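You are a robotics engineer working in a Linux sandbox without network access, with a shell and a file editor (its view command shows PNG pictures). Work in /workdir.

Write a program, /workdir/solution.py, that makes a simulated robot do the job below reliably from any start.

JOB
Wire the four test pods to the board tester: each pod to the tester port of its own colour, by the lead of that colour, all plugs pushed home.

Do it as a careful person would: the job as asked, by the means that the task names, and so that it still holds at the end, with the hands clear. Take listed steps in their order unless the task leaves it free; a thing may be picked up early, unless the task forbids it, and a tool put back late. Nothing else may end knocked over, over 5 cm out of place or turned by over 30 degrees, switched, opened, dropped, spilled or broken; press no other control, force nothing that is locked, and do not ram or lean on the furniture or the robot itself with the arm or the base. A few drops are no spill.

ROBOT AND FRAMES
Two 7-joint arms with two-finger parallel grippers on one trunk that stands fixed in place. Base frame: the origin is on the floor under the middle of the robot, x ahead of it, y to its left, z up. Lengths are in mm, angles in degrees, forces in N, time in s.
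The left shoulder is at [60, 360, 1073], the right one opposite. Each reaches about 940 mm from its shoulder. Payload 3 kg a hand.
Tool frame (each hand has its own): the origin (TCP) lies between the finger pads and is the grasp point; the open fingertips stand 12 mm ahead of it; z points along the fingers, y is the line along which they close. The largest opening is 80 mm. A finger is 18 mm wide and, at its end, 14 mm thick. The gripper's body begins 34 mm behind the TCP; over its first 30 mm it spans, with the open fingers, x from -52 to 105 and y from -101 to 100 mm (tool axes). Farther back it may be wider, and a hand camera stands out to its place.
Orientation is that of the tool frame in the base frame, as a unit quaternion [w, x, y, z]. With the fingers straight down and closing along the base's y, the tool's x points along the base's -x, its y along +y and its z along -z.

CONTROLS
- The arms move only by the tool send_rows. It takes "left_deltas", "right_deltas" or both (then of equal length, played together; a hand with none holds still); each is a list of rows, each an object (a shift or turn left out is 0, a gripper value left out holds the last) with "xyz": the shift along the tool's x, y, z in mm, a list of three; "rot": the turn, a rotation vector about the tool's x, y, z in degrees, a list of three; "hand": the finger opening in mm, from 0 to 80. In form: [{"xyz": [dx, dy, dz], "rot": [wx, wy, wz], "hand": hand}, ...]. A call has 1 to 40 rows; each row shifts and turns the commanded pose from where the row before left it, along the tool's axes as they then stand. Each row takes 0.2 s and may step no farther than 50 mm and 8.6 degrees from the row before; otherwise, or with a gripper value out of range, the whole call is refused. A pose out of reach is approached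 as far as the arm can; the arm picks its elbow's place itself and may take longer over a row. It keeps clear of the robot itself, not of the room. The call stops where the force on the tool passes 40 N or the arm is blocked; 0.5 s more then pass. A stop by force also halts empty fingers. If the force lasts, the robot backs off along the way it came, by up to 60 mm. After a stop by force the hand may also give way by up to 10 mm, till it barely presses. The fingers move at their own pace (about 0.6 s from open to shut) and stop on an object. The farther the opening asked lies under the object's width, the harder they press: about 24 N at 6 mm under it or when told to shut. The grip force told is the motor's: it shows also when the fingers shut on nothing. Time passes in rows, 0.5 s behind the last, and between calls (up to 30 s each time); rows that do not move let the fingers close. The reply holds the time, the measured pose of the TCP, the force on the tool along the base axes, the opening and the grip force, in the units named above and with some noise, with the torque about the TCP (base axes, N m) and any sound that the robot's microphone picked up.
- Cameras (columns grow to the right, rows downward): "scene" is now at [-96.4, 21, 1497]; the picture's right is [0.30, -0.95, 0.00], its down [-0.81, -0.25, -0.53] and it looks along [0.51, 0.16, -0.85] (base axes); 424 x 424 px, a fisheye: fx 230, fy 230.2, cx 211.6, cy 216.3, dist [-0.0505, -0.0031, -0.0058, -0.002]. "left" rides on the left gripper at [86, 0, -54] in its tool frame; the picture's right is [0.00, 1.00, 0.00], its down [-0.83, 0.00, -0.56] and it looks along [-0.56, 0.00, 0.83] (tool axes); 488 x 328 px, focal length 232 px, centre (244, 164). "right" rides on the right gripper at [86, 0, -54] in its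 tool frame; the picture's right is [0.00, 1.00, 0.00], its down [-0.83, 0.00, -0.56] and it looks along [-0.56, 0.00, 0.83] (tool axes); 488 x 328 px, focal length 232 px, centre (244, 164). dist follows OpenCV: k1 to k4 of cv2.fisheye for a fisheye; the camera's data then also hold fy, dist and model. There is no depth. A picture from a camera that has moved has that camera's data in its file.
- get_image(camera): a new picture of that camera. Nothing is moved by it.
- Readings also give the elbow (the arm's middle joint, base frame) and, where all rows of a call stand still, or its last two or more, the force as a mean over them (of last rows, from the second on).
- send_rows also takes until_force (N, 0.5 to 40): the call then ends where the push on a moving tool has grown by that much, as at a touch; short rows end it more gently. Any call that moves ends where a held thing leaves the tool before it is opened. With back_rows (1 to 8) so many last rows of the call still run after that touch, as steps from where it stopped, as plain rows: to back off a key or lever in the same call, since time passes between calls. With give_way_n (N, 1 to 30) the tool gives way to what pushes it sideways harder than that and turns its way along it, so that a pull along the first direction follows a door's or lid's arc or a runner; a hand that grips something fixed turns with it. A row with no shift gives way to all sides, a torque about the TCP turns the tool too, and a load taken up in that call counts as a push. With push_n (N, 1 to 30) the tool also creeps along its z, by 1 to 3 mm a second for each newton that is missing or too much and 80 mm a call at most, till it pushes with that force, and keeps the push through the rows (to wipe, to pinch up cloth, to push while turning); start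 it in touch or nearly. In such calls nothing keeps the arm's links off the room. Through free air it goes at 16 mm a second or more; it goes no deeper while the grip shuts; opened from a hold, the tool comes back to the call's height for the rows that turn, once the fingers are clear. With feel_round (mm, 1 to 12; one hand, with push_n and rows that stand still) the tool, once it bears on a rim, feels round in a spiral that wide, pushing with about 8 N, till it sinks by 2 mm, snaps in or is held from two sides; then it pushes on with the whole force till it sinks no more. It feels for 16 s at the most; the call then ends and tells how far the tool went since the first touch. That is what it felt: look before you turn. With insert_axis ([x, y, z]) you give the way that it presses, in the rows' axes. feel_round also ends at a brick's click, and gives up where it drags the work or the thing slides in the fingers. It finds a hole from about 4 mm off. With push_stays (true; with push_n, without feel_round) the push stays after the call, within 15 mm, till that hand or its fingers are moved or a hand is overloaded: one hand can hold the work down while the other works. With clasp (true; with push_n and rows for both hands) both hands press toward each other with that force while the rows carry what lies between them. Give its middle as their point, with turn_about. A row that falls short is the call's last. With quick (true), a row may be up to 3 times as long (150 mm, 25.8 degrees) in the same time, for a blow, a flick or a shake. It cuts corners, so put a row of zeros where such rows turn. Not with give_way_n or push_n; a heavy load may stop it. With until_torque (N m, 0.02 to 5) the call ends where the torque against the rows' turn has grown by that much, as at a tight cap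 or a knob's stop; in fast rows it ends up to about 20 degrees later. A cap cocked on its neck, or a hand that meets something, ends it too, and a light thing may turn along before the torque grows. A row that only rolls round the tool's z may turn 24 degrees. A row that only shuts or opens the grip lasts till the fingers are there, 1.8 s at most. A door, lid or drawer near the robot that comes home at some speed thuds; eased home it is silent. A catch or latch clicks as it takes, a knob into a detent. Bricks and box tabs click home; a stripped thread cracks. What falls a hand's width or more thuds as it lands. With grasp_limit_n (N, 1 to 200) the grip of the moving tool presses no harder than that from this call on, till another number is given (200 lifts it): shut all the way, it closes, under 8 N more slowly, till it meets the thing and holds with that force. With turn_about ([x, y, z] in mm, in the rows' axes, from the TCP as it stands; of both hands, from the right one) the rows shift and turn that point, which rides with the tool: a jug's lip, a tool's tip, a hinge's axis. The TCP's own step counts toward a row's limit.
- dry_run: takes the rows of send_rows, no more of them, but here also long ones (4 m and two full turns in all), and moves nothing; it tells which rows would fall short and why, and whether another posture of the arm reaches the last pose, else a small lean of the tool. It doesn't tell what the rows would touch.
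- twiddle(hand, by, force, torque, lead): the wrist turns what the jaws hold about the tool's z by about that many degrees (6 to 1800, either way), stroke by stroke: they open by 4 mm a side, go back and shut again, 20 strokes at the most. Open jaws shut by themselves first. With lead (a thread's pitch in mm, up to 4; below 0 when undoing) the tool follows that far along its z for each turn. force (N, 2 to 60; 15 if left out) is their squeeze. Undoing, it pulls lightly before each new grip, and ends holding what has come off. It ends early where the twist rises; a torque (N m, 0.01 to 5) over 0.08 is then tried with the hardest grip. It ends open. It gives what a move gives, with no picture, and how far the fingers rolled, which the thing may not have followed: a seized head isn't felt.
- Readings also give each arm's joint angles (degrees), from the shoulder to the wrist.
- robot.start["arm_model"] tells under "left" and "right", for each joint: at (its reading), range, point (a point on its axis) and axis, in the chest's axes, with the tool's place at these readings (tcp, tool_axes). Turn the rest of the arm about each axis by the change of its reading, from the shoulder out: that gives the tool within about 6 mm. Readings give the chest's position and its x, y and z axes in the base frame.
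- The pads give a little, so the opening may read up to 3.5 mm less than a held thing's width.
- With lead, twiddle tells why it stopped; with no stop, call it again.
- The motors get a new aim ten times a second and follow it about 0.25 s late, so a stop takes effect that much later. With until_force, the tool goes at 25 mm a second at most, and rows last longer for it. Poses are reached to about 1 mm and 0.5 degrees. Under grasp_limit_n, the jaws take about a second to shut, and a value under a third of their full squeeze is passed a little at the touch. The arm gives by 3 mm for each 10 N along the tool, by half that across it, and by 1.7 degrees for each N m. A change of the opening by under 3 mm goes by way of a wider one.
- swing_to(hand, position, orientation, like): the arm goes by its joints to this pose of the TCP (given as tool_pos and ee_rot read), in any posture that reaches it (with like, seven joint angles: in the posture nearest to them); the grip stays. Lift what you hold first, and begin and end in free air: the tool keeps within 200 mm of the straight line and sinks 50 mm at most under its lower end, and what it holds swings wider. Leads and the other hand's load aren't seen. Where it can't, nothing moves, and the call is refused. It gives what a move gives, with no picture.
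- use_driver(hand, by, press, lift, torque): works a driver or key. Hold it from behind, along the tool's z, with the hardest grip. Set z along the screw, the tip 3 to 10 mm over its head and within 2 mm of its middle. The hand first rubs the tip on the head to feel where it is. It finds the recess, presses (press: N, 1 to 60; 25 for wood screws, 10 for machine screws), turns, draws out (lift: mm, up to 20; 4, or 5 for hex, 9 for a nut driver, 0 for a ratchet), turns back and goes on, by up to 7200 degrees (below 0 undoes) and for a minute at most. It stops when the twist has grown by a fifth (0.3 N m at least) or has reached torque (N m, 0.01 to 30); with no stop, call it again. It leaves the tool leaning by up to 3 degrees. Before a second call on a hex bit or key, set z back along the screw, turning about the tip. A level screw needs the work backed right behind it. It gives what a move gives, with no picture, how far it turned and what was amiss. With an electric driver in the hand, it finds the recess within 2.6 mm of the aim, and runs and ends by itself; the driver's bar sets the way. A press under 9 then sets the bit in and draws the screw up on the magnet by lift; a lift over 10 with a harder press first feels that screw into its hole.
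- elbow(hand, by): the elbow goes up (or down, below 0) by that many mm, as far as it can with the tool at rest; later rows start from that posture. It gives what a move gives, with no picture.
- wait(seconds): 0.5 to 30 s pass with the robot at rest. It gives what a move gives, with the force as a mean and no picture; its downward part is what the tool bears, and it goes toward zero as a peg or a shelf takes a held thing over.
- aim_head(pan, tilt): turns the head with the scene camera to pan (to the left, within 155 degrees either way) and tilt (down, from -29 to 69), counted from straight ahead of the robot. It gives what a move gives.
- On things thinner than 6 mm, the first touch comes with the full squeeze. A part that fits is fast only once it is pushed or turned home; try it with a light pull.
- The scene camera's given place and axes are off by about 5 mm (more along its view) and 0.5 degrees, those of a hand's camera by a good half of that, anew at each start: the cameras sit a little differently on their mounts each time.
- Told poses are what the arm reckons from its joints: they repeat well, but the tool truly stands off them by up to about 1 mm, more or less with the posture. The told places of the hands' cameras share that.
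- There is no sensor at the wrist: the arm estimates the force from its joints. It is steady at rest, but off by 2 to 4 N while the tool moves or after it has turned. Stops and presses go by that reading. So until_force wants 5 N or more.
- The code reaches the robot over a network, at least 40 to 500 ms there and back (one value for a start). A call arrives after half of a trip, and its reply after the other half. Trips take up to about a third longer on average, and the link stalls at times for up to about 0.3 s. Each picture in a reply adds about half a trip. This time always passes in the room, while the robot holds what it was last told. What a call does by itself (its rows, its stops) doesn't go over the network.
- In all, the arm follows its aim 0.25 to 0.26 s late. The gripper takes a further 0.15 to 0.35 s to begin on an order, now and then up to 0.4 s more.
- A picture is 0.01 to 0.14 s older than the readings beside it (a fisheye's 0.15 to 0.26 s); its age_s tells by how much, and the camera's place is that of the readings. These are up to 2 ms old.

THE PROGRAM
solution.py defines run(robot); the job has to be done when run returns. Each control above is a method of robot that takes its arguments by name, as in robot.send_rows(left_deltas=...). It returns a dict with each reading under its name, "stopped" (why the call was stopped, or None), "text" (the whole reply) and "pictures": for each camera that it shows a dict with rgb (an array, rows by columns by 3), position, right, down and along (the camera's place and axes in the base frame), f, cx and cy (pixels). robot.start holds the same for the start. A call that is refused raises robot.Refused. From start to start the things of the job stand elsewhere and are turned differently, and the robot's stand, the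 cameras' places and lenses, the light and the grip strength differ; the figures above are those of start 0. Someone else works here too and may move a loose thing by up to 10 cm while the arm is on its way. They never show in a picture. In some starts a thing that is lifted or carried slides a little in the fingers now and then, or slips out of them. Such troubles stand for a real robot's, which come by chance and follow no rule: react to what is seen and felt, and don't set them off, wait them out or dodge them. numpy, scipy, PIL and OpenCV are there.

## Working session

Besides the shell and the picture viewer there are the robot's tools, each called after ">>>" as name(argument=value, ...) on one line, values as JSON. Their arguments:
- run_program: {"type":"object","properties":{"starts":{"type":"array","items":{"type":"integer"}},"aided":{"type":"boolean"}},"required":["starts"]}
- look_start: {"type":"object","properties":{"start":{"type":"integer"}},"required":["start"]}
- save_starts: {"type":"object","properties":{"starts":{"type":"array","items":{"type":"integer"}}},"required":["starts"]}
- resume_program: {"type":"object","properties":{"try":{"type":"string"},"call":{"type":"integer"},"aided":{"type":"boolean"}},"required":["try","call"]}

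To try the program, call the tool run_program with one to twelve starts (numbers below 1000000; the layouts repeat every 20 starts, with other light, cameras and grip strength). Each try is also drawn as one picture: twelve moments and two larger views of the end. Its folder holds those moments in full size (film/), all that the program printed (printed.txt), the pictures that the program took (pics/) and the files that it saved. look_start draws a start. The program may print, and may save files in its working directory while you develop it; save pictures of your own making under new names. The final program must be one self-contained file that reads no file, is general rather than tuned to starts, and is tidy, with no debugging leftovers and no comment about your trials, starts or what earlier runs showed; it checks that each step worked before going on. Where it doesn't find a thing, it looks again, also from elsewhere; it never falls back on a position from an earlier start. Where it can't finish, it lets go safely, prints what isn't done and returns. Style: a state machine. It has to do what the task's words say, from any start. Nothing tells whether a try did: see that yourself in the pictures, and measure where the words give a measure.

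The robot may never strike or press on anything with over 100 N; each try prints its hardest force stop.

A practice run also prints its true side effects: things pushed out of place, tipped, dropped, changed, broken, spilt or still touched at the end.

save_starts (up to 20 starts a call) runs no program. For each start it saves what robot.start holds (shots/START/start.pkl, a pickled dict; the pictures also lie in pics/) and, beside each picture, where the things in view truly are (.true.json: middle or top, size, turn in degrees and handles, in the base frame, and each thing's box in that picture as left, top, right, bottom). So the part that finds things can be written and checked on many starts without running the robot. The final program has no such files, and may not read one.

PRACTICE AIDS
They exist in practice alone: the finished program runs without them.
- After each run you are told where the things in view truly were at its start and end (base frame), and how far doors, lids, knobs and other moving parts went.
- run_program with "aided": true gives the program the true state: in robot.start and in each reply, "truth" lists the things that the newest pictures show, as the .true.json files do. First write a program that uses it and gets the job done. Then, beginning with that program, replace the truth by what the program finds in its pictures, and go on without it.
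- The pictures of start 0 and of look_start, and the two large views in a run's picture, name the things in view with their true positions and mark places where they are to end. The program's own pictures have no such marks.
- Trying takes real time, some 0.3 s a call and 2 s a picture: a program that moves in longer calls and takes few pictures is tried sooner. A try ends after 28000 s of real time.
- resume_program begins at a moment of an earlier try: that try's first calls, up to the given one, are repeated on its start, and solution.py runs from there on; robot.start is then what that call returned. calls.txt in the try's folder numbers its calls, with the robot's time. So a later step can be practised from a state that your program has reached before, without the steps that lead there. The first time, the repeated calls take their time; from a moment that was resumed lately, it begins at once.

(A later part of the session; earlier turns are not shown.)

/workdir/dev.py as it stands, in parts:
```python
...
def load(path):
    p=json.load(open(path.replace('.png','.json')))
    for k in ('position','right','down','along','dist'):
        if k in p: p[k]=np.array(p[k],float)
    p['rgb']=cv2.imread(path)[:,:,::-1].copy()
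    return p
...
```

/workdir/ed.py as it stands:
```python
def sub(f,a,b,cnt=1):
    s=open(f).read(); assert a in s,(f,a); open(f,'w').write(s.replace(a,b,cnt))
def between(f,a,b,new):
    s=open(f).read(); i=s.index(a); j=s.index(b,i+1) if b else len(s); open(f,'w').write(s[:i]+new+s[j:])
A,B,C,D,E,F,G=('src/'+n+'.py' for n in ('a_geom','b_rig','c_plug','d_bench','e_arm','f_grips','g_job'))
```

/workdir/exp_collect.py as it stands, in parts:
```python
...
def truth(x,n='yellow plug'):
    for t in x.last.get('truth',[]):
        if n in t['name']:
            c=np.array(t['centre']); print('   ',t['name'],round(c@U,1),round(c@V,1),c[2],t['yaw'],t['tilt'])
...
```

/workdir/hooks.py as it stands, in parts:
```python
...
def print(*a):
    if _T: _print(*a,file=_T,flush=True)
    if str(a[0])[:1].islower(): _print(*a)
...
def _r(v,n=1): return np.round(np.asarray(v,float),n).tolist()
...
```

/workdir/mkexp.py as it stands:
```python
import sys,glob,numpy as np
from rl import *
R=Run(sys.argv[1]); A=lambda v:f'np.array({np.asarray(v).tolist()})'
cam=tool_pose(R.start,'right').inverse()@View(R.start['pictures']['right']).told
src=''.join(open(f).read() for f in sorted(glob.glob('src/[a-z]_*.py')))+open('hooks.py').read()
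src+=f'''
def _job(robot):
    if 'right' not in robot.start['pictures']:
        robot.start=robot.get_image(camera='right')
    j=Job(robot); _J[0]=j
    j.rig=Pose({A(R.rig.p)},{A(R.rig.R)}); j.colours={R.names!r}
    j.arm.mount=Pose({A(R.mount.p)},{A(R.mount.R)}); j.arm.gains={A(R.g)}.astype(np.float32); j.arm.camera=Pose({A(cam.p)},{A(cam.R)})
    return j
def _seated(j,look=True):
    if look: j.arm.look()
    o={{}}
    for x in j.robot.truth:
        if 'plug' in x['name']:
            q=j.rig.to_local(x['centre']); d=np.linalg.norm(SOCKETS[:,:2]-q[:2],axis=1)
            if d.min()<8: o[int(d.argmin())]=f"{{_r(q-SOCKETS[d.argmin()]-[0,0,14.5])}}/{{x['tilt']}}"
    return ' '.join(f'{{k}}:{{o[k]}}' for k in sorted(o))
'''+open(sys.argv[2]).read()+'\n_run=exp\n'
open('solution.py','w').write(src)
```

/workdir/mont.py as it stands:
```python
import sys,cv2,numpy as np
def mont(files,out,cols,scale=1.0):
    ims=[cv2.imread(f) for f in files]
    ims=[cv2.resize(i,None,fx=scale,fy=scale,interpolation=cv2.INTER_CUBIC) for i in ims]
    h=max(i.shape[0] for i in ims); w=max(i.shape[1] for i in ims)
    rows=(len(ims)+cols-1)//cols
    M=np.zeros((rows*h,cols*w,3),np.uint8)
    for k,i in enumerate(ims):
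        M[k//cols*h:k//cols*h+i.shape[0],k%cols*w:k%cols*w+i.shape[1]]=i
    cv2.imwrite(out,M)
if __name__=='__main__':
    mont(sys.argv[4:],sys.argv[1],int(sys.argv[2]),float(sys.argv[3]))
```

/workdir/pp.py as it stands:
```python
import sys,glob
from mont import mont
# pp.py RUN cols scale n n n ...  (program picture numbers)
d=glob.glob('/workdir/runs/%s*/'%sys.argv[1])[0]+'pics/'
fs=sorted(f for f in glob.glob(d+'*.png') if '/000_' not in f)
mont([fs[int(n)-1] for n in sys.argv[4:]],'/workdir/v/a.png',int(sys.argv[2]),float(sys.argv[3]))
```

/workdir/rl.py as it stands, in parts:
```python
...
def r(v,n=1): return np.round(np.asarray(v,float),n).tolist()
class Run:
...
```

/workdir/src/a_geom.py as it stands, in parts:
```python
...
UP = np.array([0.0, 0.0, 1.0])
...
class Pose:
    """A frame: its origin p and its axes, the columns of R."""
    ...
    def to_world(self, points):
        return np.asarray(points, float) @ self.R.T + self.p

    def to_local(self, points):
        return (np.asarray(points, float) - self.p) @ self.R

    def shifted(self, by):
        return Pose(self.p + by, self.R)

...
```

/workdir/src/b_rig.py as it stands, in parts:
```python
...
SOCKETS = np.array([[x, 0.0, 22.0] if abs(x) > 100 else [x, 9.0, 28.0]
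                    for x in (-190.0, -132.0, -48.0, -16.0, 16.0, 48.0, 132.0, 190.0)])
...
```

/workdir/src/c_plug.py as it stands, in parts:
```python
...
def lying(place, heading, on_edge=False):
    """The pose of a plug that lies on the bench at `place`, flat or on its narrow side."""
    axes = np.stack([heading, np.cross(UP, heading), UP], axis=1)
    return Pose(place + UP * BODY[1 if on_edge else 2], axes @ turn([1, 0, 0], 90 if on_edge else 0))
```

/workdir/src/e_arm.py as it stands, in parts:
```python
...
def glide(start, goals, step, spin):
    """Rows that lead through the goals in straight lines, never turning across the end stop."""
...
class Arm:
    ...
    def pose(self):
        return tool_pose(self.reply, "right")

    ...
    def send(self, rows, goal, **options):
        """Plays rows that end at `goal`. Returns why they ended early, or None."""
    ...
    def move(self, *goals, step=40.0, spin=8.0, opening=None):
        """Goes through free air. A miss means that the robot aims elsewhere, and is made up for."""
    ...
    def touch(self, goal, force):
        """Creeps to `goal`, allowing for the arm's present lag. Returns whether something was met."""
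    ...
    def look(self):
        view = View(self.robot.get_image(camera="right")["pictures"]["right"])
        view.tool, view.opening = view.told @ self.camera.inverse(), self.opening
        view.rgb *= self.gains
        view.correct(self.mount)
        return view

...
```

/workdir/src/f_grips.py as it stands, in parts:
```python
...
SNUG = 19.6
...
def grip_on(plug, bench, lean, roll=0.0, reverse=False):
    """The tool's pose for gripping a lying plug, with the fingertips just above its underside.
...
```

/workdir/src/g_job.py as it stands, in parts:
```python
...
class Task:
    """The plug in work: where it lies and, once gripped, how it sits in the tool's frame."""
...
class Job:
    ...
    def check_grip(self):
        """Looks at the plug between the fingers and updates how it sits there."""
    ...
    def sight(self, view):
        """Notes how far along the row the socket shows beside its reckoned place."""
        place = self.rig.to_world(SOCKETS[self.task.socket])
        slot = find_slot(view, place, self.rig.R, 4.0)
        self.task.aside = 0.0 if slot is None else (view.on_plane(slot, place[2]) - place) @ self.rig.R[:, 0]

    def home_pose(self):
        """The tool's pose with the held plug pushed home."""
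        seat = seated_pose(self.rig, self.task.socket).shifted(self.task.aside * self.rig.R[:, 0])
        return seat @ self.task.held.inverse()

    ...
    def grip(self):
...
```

View /workdir/v/a.png

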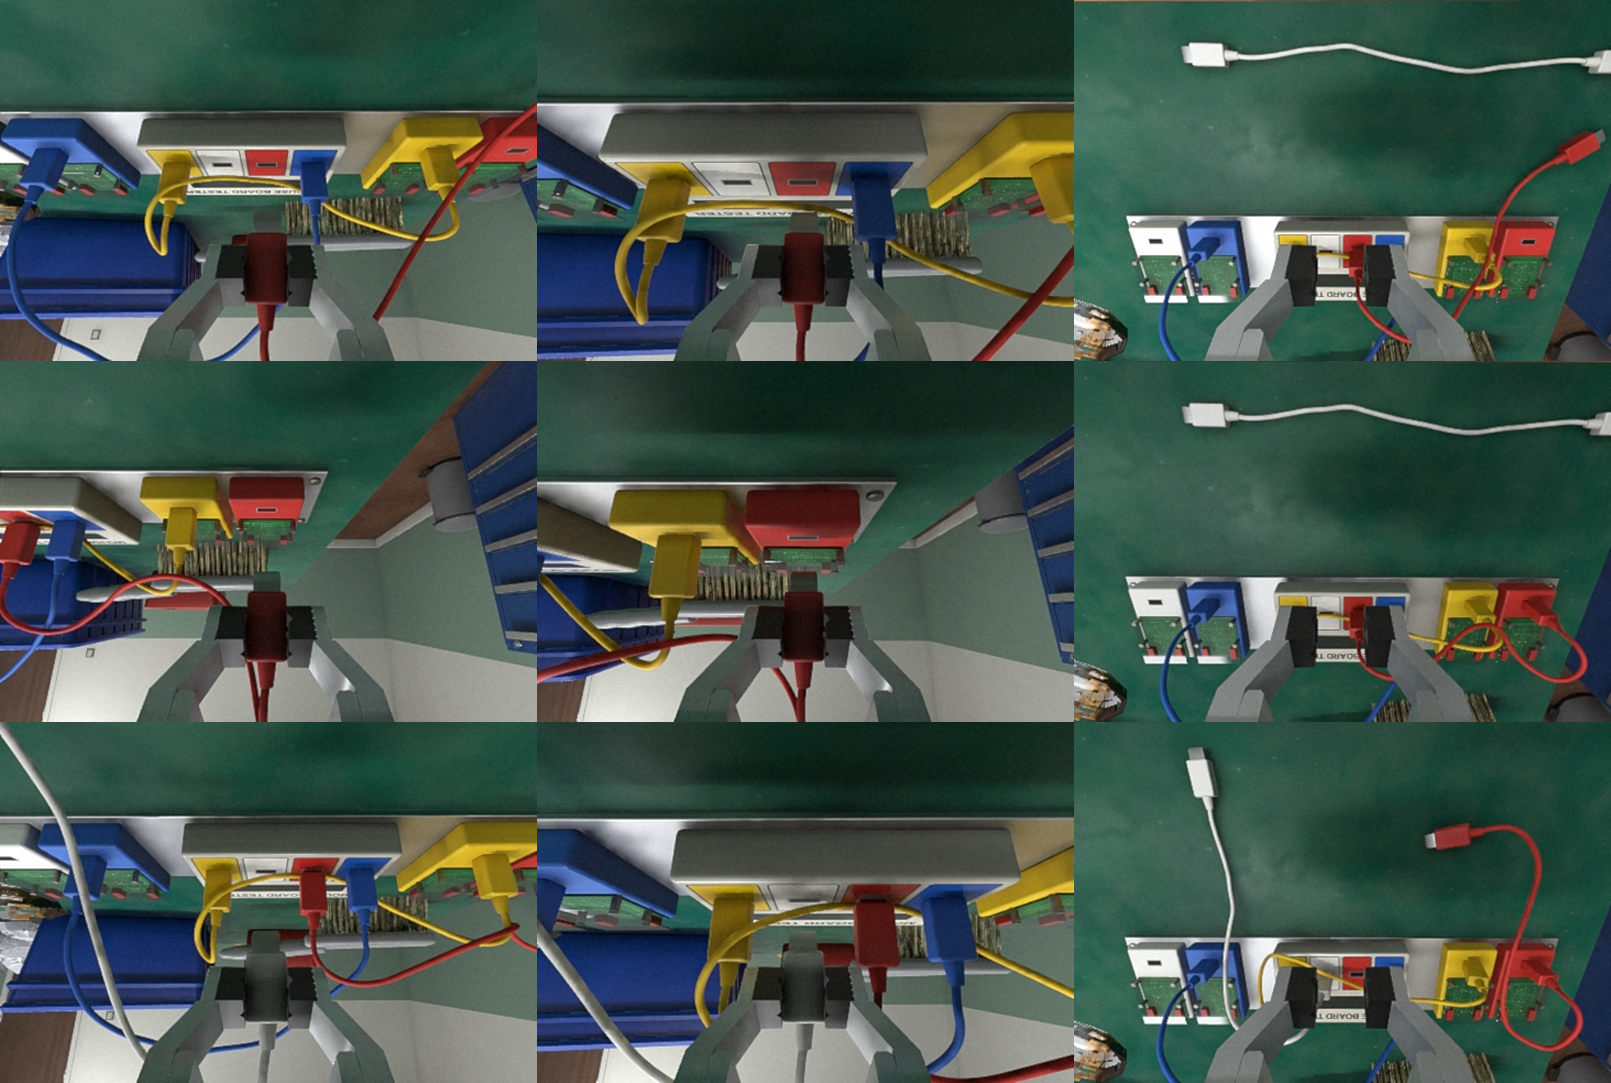

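```bash
cd /workdir
python3 - <<'E'
from rl import *
R=Run('018_start1')
H={}
for k in range(1,len(R.truth)):
    for x in R.truth[k]:
        if 'plug' in x['name']:
            q=R.rig.to_local(x['centre']); d=np.linalg.norm(SOCKETS[:,:2]-q[:2],axis=1)
            if d.min()<6 and q[2]-SOCKETS[d.argmin(),2]<18: H.setdefault(int(d.argmin()),[]).append((k,r(q-SOCKETS[d.argmin()]-[0,0,14.5],0),x['tilt']))
for s in H:
    o=[];l=None
    for k,z,t in H[s]:
        if (z,t)!=l: o.append(f'p{k}:{z}/{t}')
        l=(z,t)
    print('  ',s,' '.join(o))
E
grep -E "CHOOSE>|insert_axis|INSERT>" -B0 runs/018_start1/trace.txt | cut -c1-150;  grep -B4 -A1 insert_axis runs/019_start46/trace.txt | tail -24 | cut -c1-150; echo; grep -B6 -A3 "^stage" runs/019_start26/trace.txt | cut -c1-170;  echo; grep -B8 -A2 "^tilt" runs/019_start37/trace.txt | cut -c1-170
```

```text
   2 p17:[1.0, -1.0, 0.0]/1 p45:[0.0, -0.0, 0.0]/2
   6 p24:[1.0, -0.0, 0.0]/0
   5 p31:[1.0, -1.0, -1.0]/0 p35:[1.0, -1.0, 0.0]/0 p59:[4.0, -1.0, 1.0]/10
   1 p38:[1.0, -1.0, -1.0]/0
   3 p45:[1.0, -2.0, 0.0]/2 p50:[1.0, -2.0, 0.0]/1 p59:[-3.0, -1.0, 1.0]/10
   0 p52:[1.0, -1.0, -1.0]/1
   4 p59:[1.0, -1.0, 0.0]/0
CHOOSE>APPROACH #25 p12 t39 blue 2 [-228.0, -75.2, 4.9] [-87.0, 0.0, -2.0] 
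--
   #45 ['push_n', 'feel_round', 'insert_axis'] at [-46.9, -2.8, 47.3] off  F [1.0, 2.0, 0.0] w 16.2 snap stopped in row 2 (right hand): sank
INSERT>RELEASE #45 p16 t78  [67.0, 54.0, -34.0, 100.0, -56.0, -24.0, 72.0]
--
CHOOSE>APPROACH #54 p19 t90 blue 6 [121.7, -53.4, 5.1] [69.0, -2.0, 0.0] 
--
   #74 ['push_n', 'feel_round', 'insert_axis'] at [133.1, -12.9, 43.6] off  F [0.0, 2.0, 1.0] w 16.2 snap stopped in row 2 (right hand): sank
INSERT>RELEASE #74 p23 t127  [14.0, 51.0, 16.0, 107.0, -14.0, -17.0, -10.0]
--
CHOOSE>APPROACH #83 p26 t138 yellow 5 [246.7, -71.3, 5.2] [94.0, -1.0, 1.0] 
--
   #103 ['push_n', 'feel_round', 'insert_axis'] at [49.0, -3.8, 49.3] off  F [2.0, 0.0, 0.0] w 16.2 snap stopped in row 2 (right hand): sank
INSERT>RELEASE #103 p30 t173  [30.0, 48.0, 9.0, 109.0, -5.0, -17.0, -6.0]
--
CHOOSE>APPROACH #112 p33 t184 yellow 1 [-46.8, -106.8, 5.0] [-55.0, -0.0, -1.0] 
--
   #132 ['push_n', 'feel_round', 'insert_axis'] at [-131.4, -12.2, 42.4] off  F [-1.0, 1.0, 1.0] w 16.2 snap stopped in row 2 (right hand): sank
INSERT>RELEASE #132 p37 t217  [75.0, 52.0, -32.0, 105.0, -44.0, -19.0, 66.0]
--
CHOOSE>APPROACH #141 p40 t229 red 3 [182.2, -149.5, 7.6] [84.0, 1.0, -8.0] 
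--
   #155 ['push_n', 'feel_round', 'insert_axis'] at [-15.3, 0.3, 47.1] off  F [-2.0, 0.0, 0.0] w 16.2 snap stopped in row 2 (right hand): sank
INSERT>RELEASE #155 p44 t259  [44.0, 48.0, -1.0, 109.0, -4.0, -20.0, 4.0]
--
CHOOSE>APPROACH #164 p47 t271 red 0 [-157.2, -123.4, 5.0] [-23.0, -1.0, -2.0] 
--
   #184 ['push_n', 'feel_round', 'insert_axis'] at [-188.8, -12.5, 40.9] off  F [-0.0, 1.0, 0.0] w 16.2 snap stopped in row 2 (right hand): sank
INSERT>RELEASE #184 p51 t302  [78.0, 52.0, -24.0, 107.0, -11.0, -16.0, 37.0]
--
CHOOSE>APPROACH #193 p54 t314 white 4 [-58.5, -172.8, 5.2] [-84.0, 0.0, 1.0] 
--
   #207 ['push_n', 'feel_round', 'insert_axis'] at [16.8, -2.0, 46.1] off  F [-3.0, -1.0, 0.0] w 16.2 snap stopped in row 2 (right hand): sank
INSERT>RELEASE #207 p58 t338  [40.0, 48.0, -0.0, 109.0, -12.0, -18.0, 7.0]
--
CHOOSE>APPROACH #216 p61 t350 white 7 [256.8, -115.4, 5.4] [56.0, -1.0, 1.0] 
--
   #236 ['push_n', 'feel_round', 'insert_axis'] at [190.9, -12.9, 41.4] off  F [-0.0, 1.0, -0.0] w 16.2 snap stopped in row 2 (right hand): sank
INSERT>RELEASE #236 p65 t381  [3.0, 54.0, 24.0, 103.0, -12.0, -12.0, -22.0]
--
CHOOSE>CHECK #239 p65 t386  
   #154 ['until_force'] at [-17.5, -3.2, 60.5] off [-0.8, 1.4, 3.6] F [-0.0, 0.0, 2.0] w 15.8  stopped in row 3 TOUCH
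   #155 ['push_n', 'feel_round', 'insert_axis'] at [-16.5, -0.7, 51.5] off  F [1.0, 0.0, 2.0] w 15.8 snap stopped in row 2 (right hand): sank
INSERT>RELEASE #155 p44 t266  [-13.0, 62.0, 56.0, 109.0, -120.0, 27.0, 75.0]
--
   aside 0.2
CARRY>INSERT #180 p50 t303  
   held p51 [0.6] tcp in plug [-5.3, -0.7, 12.2] lean 49.3 w 15.8 
   #183 ['until_force'] at [-190.8, -11.8, 48.4] off [-0.9, 0.6, 1.5] F [-0.0, 1.0, 4.0] w 15.8  
   #184 ['push_n', 'feel_round', 'insert_axis'] at [-190.6, -12.1, 42.0] off  F [0.0, -1.0, -0.0] w 15.8 snap stopped in row 2 (right hand): sank
INSERT>RELEASE #184 p51 t309  [17.0, 52.0, 42.0, 107.0, -123.0, 29.0, 105.0]
--
   aside -0.15
CARRY>INSERT #203 p57 t341  
   held p58 [0.34] tcp in plug [-5.5, -0.4, 9.4] lean 47.5 w 16.2 
   #206 ['until_force'] at [15.6, 0.2, 54.3] off [0.7, 1.0, 1.1] F [1.0, 2.0, 4.0] w 16.2  
   #207 ['push_n', 'feel_round', 'insert_axis'] at [15.6, -0.5, 48.3] off  F [0.0, 1.0, 0.0] w 16.2 snap stopped in row 2 (right hand): sank
INSERT>RELEASE #207 p58 t347  [-7.0, 55.0, 45.0, 106.0, -133.0, 17.0, 94.0]
--
   aside -0.11
CARRY>INSERT #230 p64 t381  
   held p65 [0.42] tcp in plug [-6.8, -0.5, 11.0] lean 49.3 w 16.2 
   #233 ['until_force'] at [189.1, -9.0, 50.2] off [0.4, 1.6, 0.8] F [1.0, 3.0, 3.0] w 16.2  
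   #234 ['push_n', 'feel_round', 'insert_axis'] at [189.4, -9.3, 43.3] off  F [0.0, -0.0, 1.0] w 16.2 snap stopped in row 2 (right hand): sank
INSERT>RELEASE #234 p65 t387  [-20.0, 62.0, 42.0, 98.0, -109.0, 5.0, 56.0]

   watch p20 [0.39, 0.38] [132.0, -52.2, 4.8] [75.0, -7.0, 4.0] 
APPROACH>GRIP #57 p20 t94  
   grip {'lean': 30, 'roll': 10, 'reverse': False}
   #59 ['until_force'] at [129.8, -55.2, 21.9] off [0.7, -1.1, -1.0] F [-0.0, -0.0, 0.0] w 25.0  
GRIP>STAGE #60 p20 t98  
   #62 [] at [69.9, -162.1, 27.1] off [-0.4, -0.9, 0.2] F [-0.0, -1.0, -1.0] w 0.0  stopped in row 8 (right hand): the held thing left the tool; the commanded pose is now
stage: a move ended early: stopped in row 8 (right hand): the held thing left the tool; the commanded pose is now the measured one
STAGE>RECOVER #62 p20 t101 blue 6 [72.0, -162.2, 5.5] [60.0, 0.0, 0.0] 
RECOVER>CHOOSE #64 p20 t104  
CHOOSE>APPROACH #70 p23 t111 blue 6 [93.1, -134.3, 8.0] [4.0, -10.0, 2.0] 
--
   watch p24 [0.6, 0.62] [93.0, -134.9, 9.4] [3.0, -13.0, 1.0] 
APPROACH>GRIP #73 p24 t117  
   grip {'lean': 30, 'roll': 10, 'reverse': False}
   #75 ['until_force'] at [90.3, -132.7, 24.6] off [-0.2, -0.1, 0.4] F [-2.0, -0.0, -0.0] w 25.0  
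GRIP>STAGE #76 p24 t122  
   #78 [] at [74.0, -151.7, 40.7] off [2.1, 1.6, 13.8] F [-1.0, 0.0, 0.0] w 0.0  stopped in row 8 (right hand): the held thing left the tool; the commanded pose is now th
stage: a move ended early: stopped in row 8 (right hand): the held thing left the tool; the commanded pose is now the measured one
STAGE>RECOVER #78 p24 t124 blue 6 [73.0, -154.9, 5.5] [33.0, 0.0, 0.0] 
RECOVER>CHOOSE #80 p24 t127  
CHOOSE>APPROACH #86 p27 t134 blue 6 [86.6, -137.9, 7.6] [7.0, -9.0, 2.0] 

   watch p20 [0.68, 0.71] [190.7, -51.4, 5.7] [67.0, 2.0, 1.0] 
APPROACH>GRIP #57 p20 t93  
   grip {'lean': -15, 'roll': 0, 'reverse': False}
   #59 ['until_force'] at [192.0, -51.6, 18.7] off [-0.2, -0.5, -0.6] F [-1.0, -0.0, 1.0] w 25.0  
GRIP>STAGE #60 p20 t97  
   #63 ['until_force'] at [152.6, -141.2, 18.5] off [-0.7, 0.2, -0.5] F [-0.0, -1.0, 2.0] w 15.6  stopped in row 4 TOUCH
STAGE>TILT #63 p20 t101 blue 6 [150.7, -141.4, 5.5] [67.0, 0.0, 0.0] 
   #65 [] at [169.5, -136.3, 24.1] off [23.4, 3.1, 8.1] F [-3.0, -0.0, 0.0] w 10.5  stopped in row 9 (right hand): the force on the tool passed its limit at 40 N (the rea
tilt: a move ended early: stopped in row 9 (right hand): the force on the tool passed its limit at 40 N (the readings are from after the stop); the commanded pose is now 
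TILT>RECOVER #65 p20 t105  [14.0, 41.0, 17.0, 106.0, -49.0, 49.0, -44.0]
RECOVER>CHOOSE #67 p20 t107  
--
   watch p24 [0.84, 0.85] [201.1, -94.6, 6.0] [101.0, 4.0, 1.0] 
APPROACH>GRIP #76 p24 t122  
   grip {'lean': 15, 'roll': -10, 'reverse': False}
   #78 ['until_force'] at [199.9, -91.9, 21.2] off [0.2, -2.3, -1.9] F [-2.0, -1.0, -1.0] w 24.6  
GRIP>STAGE #79 p24 t127  
   #82 ['until_force'] at [236.4, -142.6, 23.6] off [-12.0, 4.0, 6.7] F [0.0, 0.0, 1.0] w 15.6 pop stopped in row 4 TOUCH
STAGE>TILT #82 p24 t130 yellow 5 [241.1, -144.6, 5.5] [101.0, 0.0, 0.0] 
   #85 ['grasp_limit_n'] at [232.3, -141.3, 26.3] off [-3.9, 4.3, 10.3] F [-1.0, -0.0, 3.0] w 7.0  stopped in row 2 (right hand): the force on the tool passed its limit a
tilt: the fingers closed to 7.0 mm, which is no plug
TILT>RECOVER #86 p24 t136  [26.0, 39.0, 2.0, 112.0, -91.0, 43.0, -40.0]
RECOVER>CHOOSE #88 p24 t139  
```

```bash
cd /workdir && sed -n 14,200p runs/019_start37/trace.txt | grep -E "CHOOSE>|loose|#6[0-9]|#8[0-9]" | cut -c1-170 | head -20; python3 pp.py 019_start37 3 1.1 17 20 21 22 24 25; python3 - <<'E'
from rl import *
R=Run('019_start37')
for i in list(range(58,67))+list(range(77,87)):
    n,k,o,p=R.log[i]
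    if n=='send_rows': print(i+1,len(k['right_deltas']),r(R.rig.to_local(o['right_tool_pos'])),o['right_width'],o['right_finger_force'],r(o['right_joint angles'],0),r(o['right_elbow'],0),o.get('heard'),(o['stopped'] or '')[:300])
E
```

```text
CHOOSE>APPROACH #54 p19 t85 blue 6 [189.8, -50.3, 5.2] [68.0, -2.0, 2.0] 
   loose {'red': [[-141.0, -139.0], [200.0, -125.0]], 'yellow': [[-162.0, -88.0], [179.0, -88.0]], 'white': [[-206.0, -180.0], [136.0, -182.0]]}
GRIP>STAGE #60 p20 t97  
   #63 ['until_force'] at [152.6, -141.2, 18.5] off [-0.7, 0.2, -0.5] F [-0.0, -1.0, 2.0] w 15.6  stopped in row 4 TOUCH
STAGE>TILT #63 p20 t101 blue 6 [150.7, -141.4, 5.5] [67.0, 0.0, 0.0] 
   #65 [] at [169.5, -136.3, 24.1] off [23.4, 3.1, 8.1] F [-3.0, -0.0, 0.0] w 10.5  stopped in row 9 (right hand): the force on the tool passed its limit at 40 N (the rea
TILT>RECOVER #65 p20 t105  [14.0, 41.0, 17.0, 106.0, -49.0, 49.0, -44.0]
RECOVER>CHOOSE #67 p20 t107  
CHOOSE>APPROACH #73 p23 t114 yellow 5 [200.2, -93.9, 4.9] [102.0, -2.0, 3.0] 
   loose {'red': [[-142.0, -138.0], [200.0, -124.0]], 'yellow': [[-130.0, -86.0]], 'white': [[-207.0, -181.0], [136.0, -182.0]]}
   #82 ['until_force'] at [236.4, -142.6, 23.6] off [-12.0, 4.0, 6.7] F [0.0, 0.0, 1.0] w 15.6 pop stopped in row 4 TOUCH
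STAGE>TILT #82 p24 t130 yellow 5 [241.1, -144.6, 5.5] [101.0, 0.0, 0.0] 
   #85 ['grasp_limit_n'] at [232.3, -141.3, 26.3] off [-3.9, 4.3, 10.3] F [-1.0, -0.0, 3.0] w 7.0  stopped in row 2 (right hand): the force on the tool passed its limit a
TILT>RECOVER #86 p24 t136  [26.0, 39.0, 2.0, 112.0, -91.0, 43.0, -40.0]
RECOVER>CHOOSE #88 p24 t139  
CHOOSE>APPROACH #94 p27 t147 yellow 5 [240.0, -137.3, 5.4] [94.0, -3.0, 0.0] 
   loose {'red': [[-142.0, -137.0], [200.0, -124.0]], 'yellow': [[-97.0, -93.0]], 'white': [[-206.0, -180.0], [136.0, -182.0]]}
CHOOSE>APPROACH #109 p31 t180 yellow 5 [240.1, -136.4, 5.4] [92.0, -3.0, 0.0] 
   loose {'red': [[-142.0, -138.0], [200.0, -123.0]], 'yellow': [[-97.0, -93.0]], 'white': [[-206.0, -181.0], [135.0, -182.0]]}
CHOOSE>APPROACH #124 p35 t211 blue 6 [-42.0, -46.4, 5.5] [-44.0, -0.0, -5.0] 
59 5 [192.0, -51.6, 18.7] 25.0 0.0 [-8.0, 59.0, 39.0, 88.0, -26.0, 45.0, -78.0] [369.0, -348.0, 1179.0] None 
60 2 [192.0, -51.6, 18.6] 15.6 43.0 [-8.0, 59.0, 39.0, 88.0, -26.0, 45.0, -78.0] [369.0, -348.0, 1179.0] None 
62 7 [150.9, -142.4, 27.5] 15.6 43.1 [-16.0, 46.0, 41.0, 114.0, -26.0, 32.0, -74.0] [335.0, -385.0, 1247.0] None 
63 4 [152.6, -141.2, 18.5] 15.6 42.9 [-16.0, 47.0, 40.0, 113.0, -26.0, 32.0, -74.0] [339.0, -383.0, 1241.0] None stopped in row 4 (right hand): the force on the tool changed by as much as was asked; the commanded pose now lies on the row's line, as far along as the tool got
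64 2 [152.5, -141.3, 18.7] 16.4 4.5 [-16.0, 47.0, 40.0, 113.0, -26.0, 32.0, -74.0] [339.0, -383.0, 1241.0] None 
65 12 [169.5, -136.3, 24.1] 10.5 0.0 [14.0, 41.0, 17.0, 106.0, -49.0, 49.0, -44.0] [311.0, -269.0, 1262.0] None stopped in row 9 (right hand): the force on the tool passed its limit at 40 N (the readings are from after the stop); the commanded pose is now the measured one
66 2 [169.7, -138.2, 22.7] 24.6 0.1 [14.0, 40.0, 17.0, 106.0, -49.0, 48.0, -44.0] [311.0, -270.0, 1262.0] None 
67 4 [170.2, -138.2, 118.6] 24.6 0.1 [12.0, 30.0, 21.0, 109.0, -42.0, 55.0, -51.0] [272.0, -285.0, 1310.0] None 
78 5 [199.9, -91.9, 21.2] 24.6 0.1 [9.0, 48.0, 23.0, 94.0, -47.0, 52.0, -89.0] [339.0, -285.0, 1225.0] None 
79 2 [199.8, -91.9, 21.6] 15.6 43.4 [9.0, 48.0, 23.0, 94.0, -47.0, 52.0, -89.0] [339.0, -285.0, 1226.0] None 
81 6 [233.2, -142.6, 28.4] 15.6 43.0 [-0.0, 40.0, 22.0, 110.0, -51.0, 32.0, -86.0] [322.0, -330.0, 1265.0] None 
82 5 [236.4, -142.6, 23.6] 15.6 43.3 [-0.0, 41.0, 22.0, 110.0, -51.0, 32.0, -86.0] [325.0, -330.0, 1262.0] pop stopped in row 4 (right hand): the force on the tool changed by as much as was asked; the commanded pose now lies on the row's line, as far along as the tool got
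83 2 [236.1, -142.5, 23.5] 16.8 4.9 [-0.0, 41.0, 22.0, 110.0, -52.0, 32.0, -86.0] [325.0, -330.0, 1261.0] None 
84 7 [230.1, -141.2, 25.4] 16.8 4.5 [26.0, 39.0, 2.0, 112.0, -91.0, 43.0, -40.0] [296.0, -243.0, 1266.0] None 
85 2 [232.3, -141.3, 26.3] 7.0 42.3 [26.0, 39.0, 2.0, 112.0, -91.0, 43.0, -40.0] [296.0, -243.0, 1267.0] None stopped in row 2 (right hand): the force on the tool passed its limit at 42 N (the readings are from after the stop); the commanded pose is now the measured one
86 2 [232.0, -142.7, 25.5] 25.0 0.0 [26.0, 39.0, 2.0, 112.0, -91.0, 43.0, -40.0] [295.0, -243.0, 1267.0] None 
87 2 [232.0, -142.7, 25.5] 25.0 0.1 [26.0, 39.0, 2.0, 112.0, -91.0, 43.0, -40.0] [295.0, -243.0, 1267.0] None 
```

View /workdir/v/a.png

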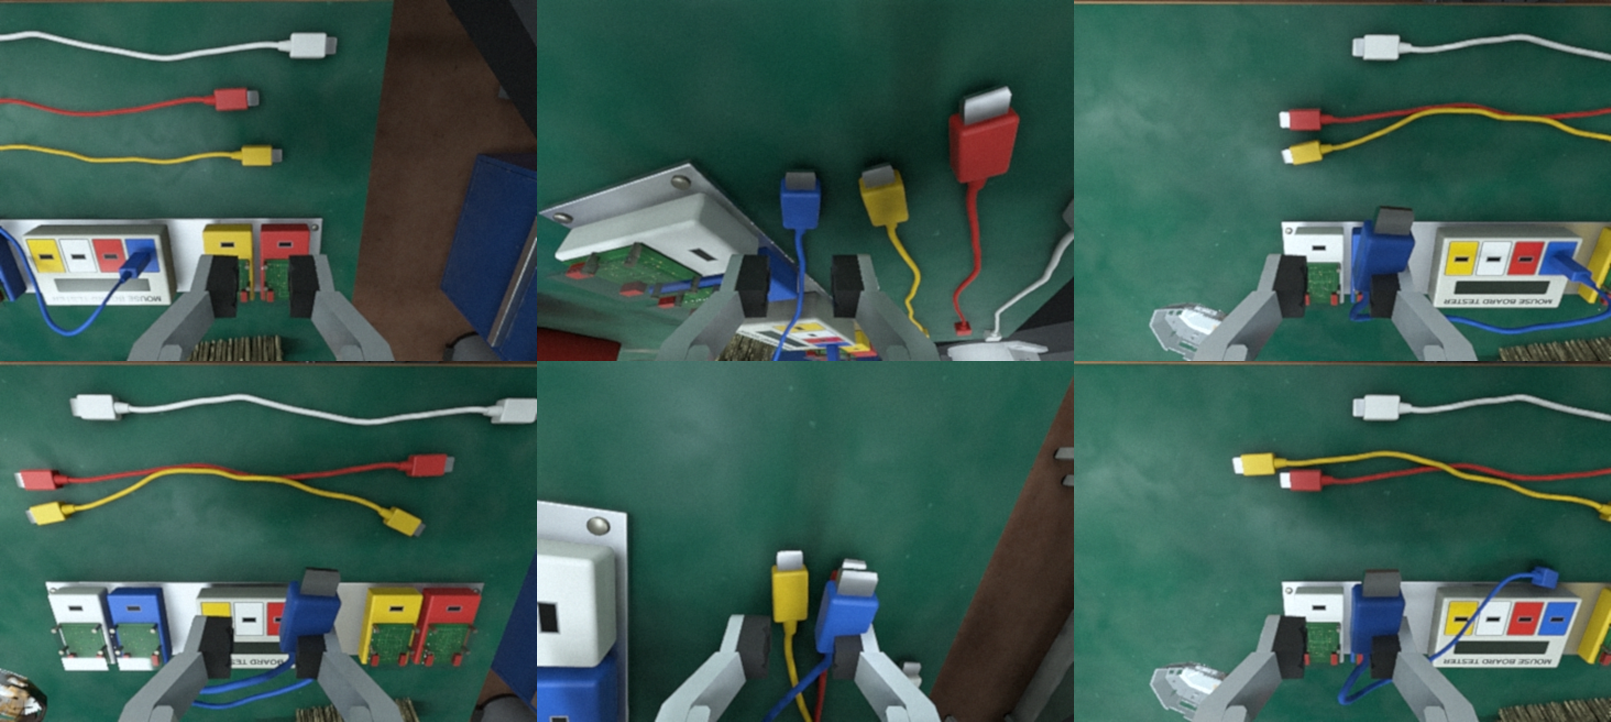

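```bash
cd /workdir
cat > e2.py <<'E'
def _tr(j,colour,near):
    j.arm.look()
    c=[t for t in j.robot.truth if t['name']==colour+' plug']
    if not c: return ''
    t=min(c,key=lambda t:np.linalg.norm(np.array(t['centre'])-near))
    return f"{_r(j.rig.to_local(t['centre']))} size {t['size']} yaw {t['yaw']} tilt {t['tilt']} z {t['foot_top_z']}"
def exp(robot):
    j=_job(robot); arm=j.arm
    a=np.radians(67); plug=lying(j.rig.to_world([150.7,-141.4,0]),j.rig.R@[np.sin(a),-np.cos(a),0])
    arm.aim=grip_on(plug,j.bench,-15)
    print('s',_tr(j,'blue',plug.p),_r(j.rig.to_local(arm.pose.p)))
    for lean in range(-5,51,5):
        g=grip_on(plug,j.bench,lean)
        why=arm.send(glide(arm.aim,[g],40,2.0)+[{}],g)
        print(f'l{lean}',_r((arm.pose.p-g.p)@plug.R),arm.opening,_r(arm.reply['right_contact_force'],0),_tr(j,'blue',plug.p),why or '')
        if why: break
E
python3 mkexp.py 019_start37 e2.py
```

```text
(no output)
```

>>> resume_program(try="019_start37", call=64, aided=true)

```text
start 37: the program ran to its end; ended at 103 s after 1 calls; force stops 0; side effects: test lead blue b is still touched; test lead red is still touched; picture: runs/020_start37/film.png
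truly, at the start (base frame, mm): white lead middle [434.0, 25.0, 763.0]; white plug middle [314.0, 146.0, 765.0], turned -135.0 degrees; white plug middle [554.0, -96.0, 765.0], turned -135.0 degrees; red lead middle [515.0, 14.0, 763.0]; red plug middle [640.0, -101.0, 765.0], turned -133.0 degrees; yellow lead middle [531.0, 60.0, 763.0]; yellow plug middle [652.0, -60.0, 765.0], turned -135.0 degrees; blue lead middle [538.0, 109.0, 763.0]; blue plug middle [658.0, -13.0, 765.0], turned -135.0 degrees; hand brush middle [686.0, 304.0, 799.0], turned 143.0 degrees; scorched mouse shell middle [905.0, -14.0, 774.0], turned 107.0 degrees
truly, at the end (base frame, mm): white lead middle [434.0, 25.0, 763.0]; white plug middle [314.0, 146.0, 765.0], turned -135.0 degrees; white plug middle [554.0, -96.0, 765.0], turned -135.0 degrees; red lead middle [515.0, 15.0, 762.0]; red plug middle [639.0, -101.0, 766.0], turned -137.0 degrees; yellow lead middle [531.0, 60.0, 763.0]; yellow plug middle [410.0, 181.0, 765.0], turned -135.0 degrees; yellow plug middle [651.0, -61.0, 765.0], turned -135.0 degrees; blue lead middle [586.0, 74.0, 803.0]; blue plug middle [594.0, -77.0, 766.0], turned -158.0 degrees; scorched mouse shell middle [905.0, -14.0, 774.0], turned 107.0 degrees; hand brush middle [686.0, 304.0, 799.0], turned 143.0 degrees
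crash Traceback (most recent call last):
  File "solution.py", line 1176, in run
    try: _run(rec)
         ~~~~^^^^^
  File "solution.py", line 1202, in exp
    j=_job(robot); arm=j.arm
  File "solution.py", line 1183, in _job
    j=Job(robot); _J[0]=j
  File "solution.py", line 854, in __init__
    self.robot, self.arm = robot, Arm(robot)
                                  ~~~^^^^^^^
  File "solution.py", line 642, in __init__
    self.aim = self.pose
               ^^^^^^^^^
  File "solution.py", line 649, in pose
    return tool_pose(self.reply, "right")
  File "solution.py", line 632, in tool_pose
    return Pose(np.array(reply[f"{hand}_tool_pos"], float),
                         ~~~~~^^^^^^^^^^^^^^^^^^^^
KeyError: 'right_tool_pos'
```

```bash
cd /workdir && python3 - <<'E'
from ed import *
sub('mkexp.py',"""        robot.start=robot.get_image(camera='right')
""","""        robot.start=dict(robot.start,pictures=robot.get_image(camera='right')['pictures'])
    if 'right_tool_pos' not in robot.start:
        robot.start=dict(robot.send_rows(right_deltas=[{{}}]),pictures=robot.start['pictures'])
""")
E
python3 mkexp.py 019_start37 e2.py && grep -n -A6 "^def _job" solution.py | cut -c1-150
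```

```text
1180:def _job(robot):
1181-    if 'right' not in robot.start['pictures']:
1182-        robot.start=dict(robot.start,pictures=robot.get_image(camera='right')['pictures'])
1183-    if 'right_tool_pos' not in robot.start:
1184-        robot.start=dict(robot.send_rows(right_deltas=[{}]),pictures=robot.start['pictures'])
1185-    j=Job(robot); _J[0]=j
1186-    j.rig=Pose(np.array([586.9760581399531, 128.33881034156343, 761.0267989872608]),np.array([[0.7071175351582671, 0.7070960270495313, 0.0], [-0.
```

>>> resume_program(try="019_start37", call=64, aided=true)

```text
start 37: the program ran to its end; ended at 122 s after 26 calls; force stops 0; side effects: test lead blue b is still touched; test lead red is still touched; test lead blue is still touched; picture: runs/021_start37/film.png
truly, at the start (base frame, mm): white lead middle [434.0, 25.0, 763.0]; white plug middle [314.0, 146.0, 765.0], turned -135.0 degrees; white plug middle [554.0, -96.0, 765.0], turned -135.0 degrees; red lead middle [515.0, 14.0, 763.0]; red plug middle [640.0, -101.0, 765.0], turned -133.0 degrees; yellow lead middle [531.0, 60.0, 763.0]; yellow plug middle [652.0, -60.0, 765.0], turned -135.0 degrees; blue lead middle [538.0, 109.0, 763.0]; blue plug middle [658.0, -13.0, 765.0], turned -135.0 degrees; hand brush middle [686.0, 304.0, 799.0], turned 143.0 degrees; scorched mouse shell middle [905.0, -14.0, 774.0], turned 107.0 degrees
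truly, at the end (base frame, mm): white lead middle [434.0, 25.0, 763.0]; white plug middle [314.0, 146.0, 765.0], turned -135.0 degrees; white plug middle [554.0, -96.0, 765.0], turned -135.0 degrees; red lead middle [516.0, 14.0, 762.0]; red plug middle [390.0, 129.0, 765.0], turned -133.0 degrees; red plug middle [642.0, -102.0, 766.0], turned -131.0 degrees; yellow lead middle [531.0, 60.0, 763.0]; yellow plug middle [410.0, 181.0, 765.0], turned -135.0 degrees; yellow plug middle [651.0, -61.0, 765.0], turned -135.0 degrees; blue lead middle [585.0, 70.0, 800.0]; blue plug middle [559.0, 168.0, 803.0], turned -45.0 degrees; blue plug middle [595.0, -82.0, 772.0], turned -156.0 degrees; scorched mouse shell middle [905.0, -14.0, 774.0], turned 107.0 degrees; hand brush middle [686.0, 304.0, 799.0], turned 143.0 degrees
s [150.2, -140.2, 5.0] size [17.0, 11.0, 47.0] yaw -158.0 tilt 89 z [760.0, 771.0] [152.4, -141.3, 18.6]
l-5 [0.2, 1.0, 0.0] 16.8 [0.0, 1.0, 4.0] [151.6, -141.6, 4.0] size [17.0, 11.0, 47.0] yaw -158.0 tilt 90 z [760.0, 771.0] 
l0 [0.2, 1.0, 1.0] 16.8 [-1.0, 0.0, 3.0] [152.3, -140.9, 5.0] size [17.0, 11.0, 47.0] yaw -158.0 tilt 91 z [760.0, 772.0] 
l5 [-0.5, 1.1, 0.1] 16.8 [0.0, 0.0, 0.0] [151.6, -141.6, 5.0] size [17.0, 11.0, 47.0] yaw -158.0 tilt 92 z [760.0, 773.0] 
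l10 [-0.1, 1.2, 0.2] 16.8 [-2.0, 0.0, 3.0] [153.0, -141.6, 6.0] size [17.0, 11.0, 47.0] yaw -158.0 tilt 95 z [759.0, 774.0] 
l15 [-0.5, 0.7, -0.6] 16.8 [-1.0, -1.0, -0.0] [152.3, -142.4, 6.0] size [17.0, 11.0, 47.0] yaw -158.0 tilt 93 z [760.0, 773.0] 
l20 [-0.9, 0.8, -0.1] 16.8 [-2.0, 1.0, 1.0] [153.0, -141.6, 7.0] size [17.0, 11.0, 47.0] yaw -158.0 tilt 98 z [759.0, 776.0] 
l25 [-0.6, 0.4, -0.4] 16.8 [-2.0, 0.0, -1.0] [152.3, -142.4, 7.0] size [17.0, 11.0, 47.0] yaw -158.0 tilt 96 z [760.0, 777.0] 
l30 [-0.6, 0.7, 0.3] 16.8 [-1.0, 1.0, 1.0] [152.3, -142.4, 8.0] size [17.0, 11.0, 47.0] yaw -158.0 tilt 100 z [760.0, 779.0] 
l35 [-0.5, 0.5, -0.2] 16.8 [-2.0, 0.0, 1.0] [153.7, -142.4, 9.0] size [17.0, 11.0, 47.0] yaw -158.0 tilt 96 z [762.0, 778.0] 
l40 [-0.2, 0.1, 0.4] 16.8 [-2.0, 2.0, 3.0] [154.4, -143.1, 9.0] size [17.0, 11.0, 47.0] yaw -158.0 tilt 101 z [760.0, 780.0] 
l45 [-1.4, 0.3, 0.9] 16.8 [-2.0, 0.0, 5.0] [153.0, -143.1, 9.0] size [17.0, 11.0, 47.0] yaw -158.0 tilt 105 z [759.0, 782.0] 
l50 [-1.5, 0.3, 1.6] 17.2 [-2.0, 1.0, 2.0] [154.4, -143.1, 11.0] size [17.0, 11.0, 47.0] yaw -156.0 tilt 100 z [762.0, 781.0]
```

```bash
cd /workdir; grep -A7 "^GRIP>CARRY #200" runs/018_start1/trace.txt | cut -c1-140
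cat > e1.py <<'E'
def exp(robot):
    j=_job(robot); arm=j.arm; j.seated={0,1,2,3,5,6}
    a=np.radians(51); held=Pose(np.zeros(3),np.array([[np.cos(a),0,np.sin(a)],[0,-1,0],[np.sin(a),0,-np.cos(a)]]))
    held=Pose(-held.R@np.array([-4.7,0.0,10.5]),held.R)
    j.task=Task('white',4,None,held=held)
    j.sight(j.check_grip())
    home=j.home_pose(); front=-j.rig.R[:,1]
    S=lambda: ' '.join(w for w in __import__('re').findall(r'\d:\[.*?\]/\d+',_seated(j)) if w[0] in '345')
    arm.move(home.shifted(27*UP+30*front),home.shifted(25*UP),step=15.0)
    for h in (25,12):
        arm.move(home.shifted(h*UP)); print('h',h,_r(j.rig.to_local(arm.pose.p)),S())
    arm.touch(home.shifted(5.0 * UP), 7.0); print('touch',S())
    arm.send([{}] * 2, None, push_n=22.0, feel_round=4.0, insert_axis=(-UP @ arm.aim.R).tolist()); arm.aim=arm.pose
    print('in',_r(j.rig.to_local(arm.pose.p)),S())
    arm.grip(SNUG); print('open',arm.opening,S())
    p=arm.aim
    for d in (4,8,14,30):
        arm.move(p.shifted(d*front+0.1*d*UP),step=10.0); print('back',d,S())
E
python3 mkexp.py 018_start1 e1.py
```

```text
GRIP>CARRY #200 p56 t323  
   held p57 [0.39] tcp in plug [-5.0, 1.3, 10.3] lean 50.6 w 16.5 err[0.8, -1.2, -0.4] tilt 2
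   aside 0.26
CARRY>INSERT #203 p57 t332  
   held p58 [0.44] tcp in plug [-5.1, 1.2, 10.1] lean 50.6 w 16.2 err[-0.0, -1.0, 0.0] tilt 2
   #206 ['until_force'] at [18.2, -1.1, 54.7] off [0.1, 0.9, 1.4] F [-0.0, -0.0, 1.0] w 16.2  stopped in row 2 TOUCH
   #207 ['push_n', 'feel_round', 'insert_axis'] at [16.8, -2.0, 46.1] off  F [-3.0, -1.0, 0.0] w 16.2 snap stopped in row 2 (right hand): sa
INSERT>RELEASE #207 p58 t338  [40.0, 48.0, -0.0, 109.0, -12.0, -18.0, 7.0]
```

>>> resume_program(try="018_start1", call=202, aided=true)

```text
start 1: the program ran to its end; ended at 347 s after 20 calls; force stops 0; side effects: none; picture: runs/022_start1/film.png
truly, at the start (base frame, mm): white lead middle [558.0, -59.0, 763.0]; white plug middle [693.0, -164.0, 765.0], turned -128.0 degrees; red lead middle [500.0, 24.0, 763.0]; red plug middle [611.0, -106.0, 769.0], turned -142.0 degrees; yellow lead middle [582.0, 14.0, 763.0]; yellow plug middle [711.0, -97.0, 765.0], turned -131.0 degrees; blue lead middle [500.0, 122.0, 763.0]; blue plug middle [627.0, 8.0, 765.0], turned -132.0 degrees; hand brush middle [686.0, 304.0, 799.0], turned 143.0 degrees; scorched mouse shell middle [905.0, -14.0, 774.0], turned 107.0 degrees
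truly, at the end (base frame, mm): white lead middle [654.0, 19.0, 806.0]; white plug middle [605.0, 123.0, 802.0], turned -46.0 degrees; red lead middle [528.0, 233.0, 874.0]; red plug middle [580.0, 148.0, 804.0], turned 135.0 degrees; yellow lead middle [580.0, 170.0, 872.0]; yellow plug middle [630.0, 98.0, 804.0], turned 136.0 degrees; blue lead middle [634.0, 119.0, 875.0]; blue plug middle [560.0, 169.0, 803.0], turned -47.0 degrees; blue plug middle [681.0, 35.0, 797.0], turned 135.0 degrees; hand brush middle [686.0, 304.0, 799.0], turned 143.0 degrees; scorched mouse shell middle [905.0, -14.0, 774.0], turned 107.0 degrees
h 25 [17.5, -2.1, 72.1] 3:[0.9, -1.5, 0.4]/1 4:[1.4, -0.1, 25.4]/2 5:[1.2, -0.8, 0.4]/0
h 12 [17.5, -2.2, 59.2] 3:[0.9, -1.5, 0.4]/1 4:[1.4, -0.1, 12.4]/2 5:[1.2, -0.8, 0.4]/0
touch 3:[0.9, -1.5, 0.4]/1 4:[0.7, 0.6, 7.4]/2 5:[1.2, -0.8, 0.4]/0
in [17.0, -2.1, 46.2] 3:[0.9, -1.5, 0.4]/1 4:[0.7, -0.8, -0.6]/0 5:[1.2, -0.8, 0.4]/0
open 19.4 3:[-2.7, -0.8, 1.4]/10 4:[0.7, -0.8, -0.6]/0 5:[4.1, -0.8, 1.4]/10
back 4 3:[-2.7, -0.8, 1.4]/10 4:[0.7, -0.8, -0.6]/0 5:[4.1, -0.8, 1.4]/10
back 8 3:[-2.7, -0.8, 1.4]/10 4:[0.7, -0.8, -0.6]/0 5:[4.1, -0.8, 1.4]/10
back 14 3:[-2.7, -0.8, 1.4]/10 4:[0.7, -0.8, -0.6]/0 5:[4.1, -0.8, 1.4]/10
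back 30 3:[-2.7, -0.8, 1.4]/10 4:[0.7, -0.8, -0.6]/0 5:[4.1, -0.8, 1.4]/10
```

```bash
cd /workdir; python3 - <<'E'
import pickle
s,log=pickle.load(open('runs/022_start1/log.pkl','rb'))
print([(i+1,n,[a for a in k if a!='right_deltas']) for i,(n,k,o,p) in enumerate(log)][6:13])
E
sed -n 208,214p runs/022_start1/calls.txt; wc -l runs/022_start1/calls.txt
cat > e1.py <<'E'
def exp(robot):
    j=_job(robot); arm=j.arm
    S=lambda: ' '.join(w for w in __import__('re').findall(r'\d:\[.*?\]/\d+',_seated(j)) if w[0] in '345')
    P=lambda t: print(t,arm.opening,arm.reply['right_finger_force'],S())
    P('start')
    arm.grip(0.0,force=1.0); P('light')
    arm.grip(0.0); P('hard')
    arm.grip(20.6); P('open20.6')
    arm.grip(0.0); P('hard')
    arm.grip(20.2); P('open20.2')
    arm.grip(0.0); P('hard')
    arm.grip(19.9); P('open19.9')
    arm.grip(0.0); P('hard')
    arm.grip(19.6,force=1.0); P('open19.6 light')
E
python3 mkexp.py 018_start1 e1.py
```

```text
[(7, 'send_rows', ['until_force']), (8, 'get_image', ['camera']), (9, 'send_rows', ['push_n', 'feel_round', 'insert_axis']), (10, 'get_image', ['camera']), (11, 'send_rows', ['grasp_limit_n']), (12, 'get_image', ['camera']), (13, 'send_rows', [])]
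208 334.7 s get_image
209 336.1 s send_rows
210 336.2 s get_image
211 339.8 s send_rows
212 339.9 s get_image
213 341.6 s send_rows
214 341.8 s get_image
222 runs/022_start1/calls.txt
```

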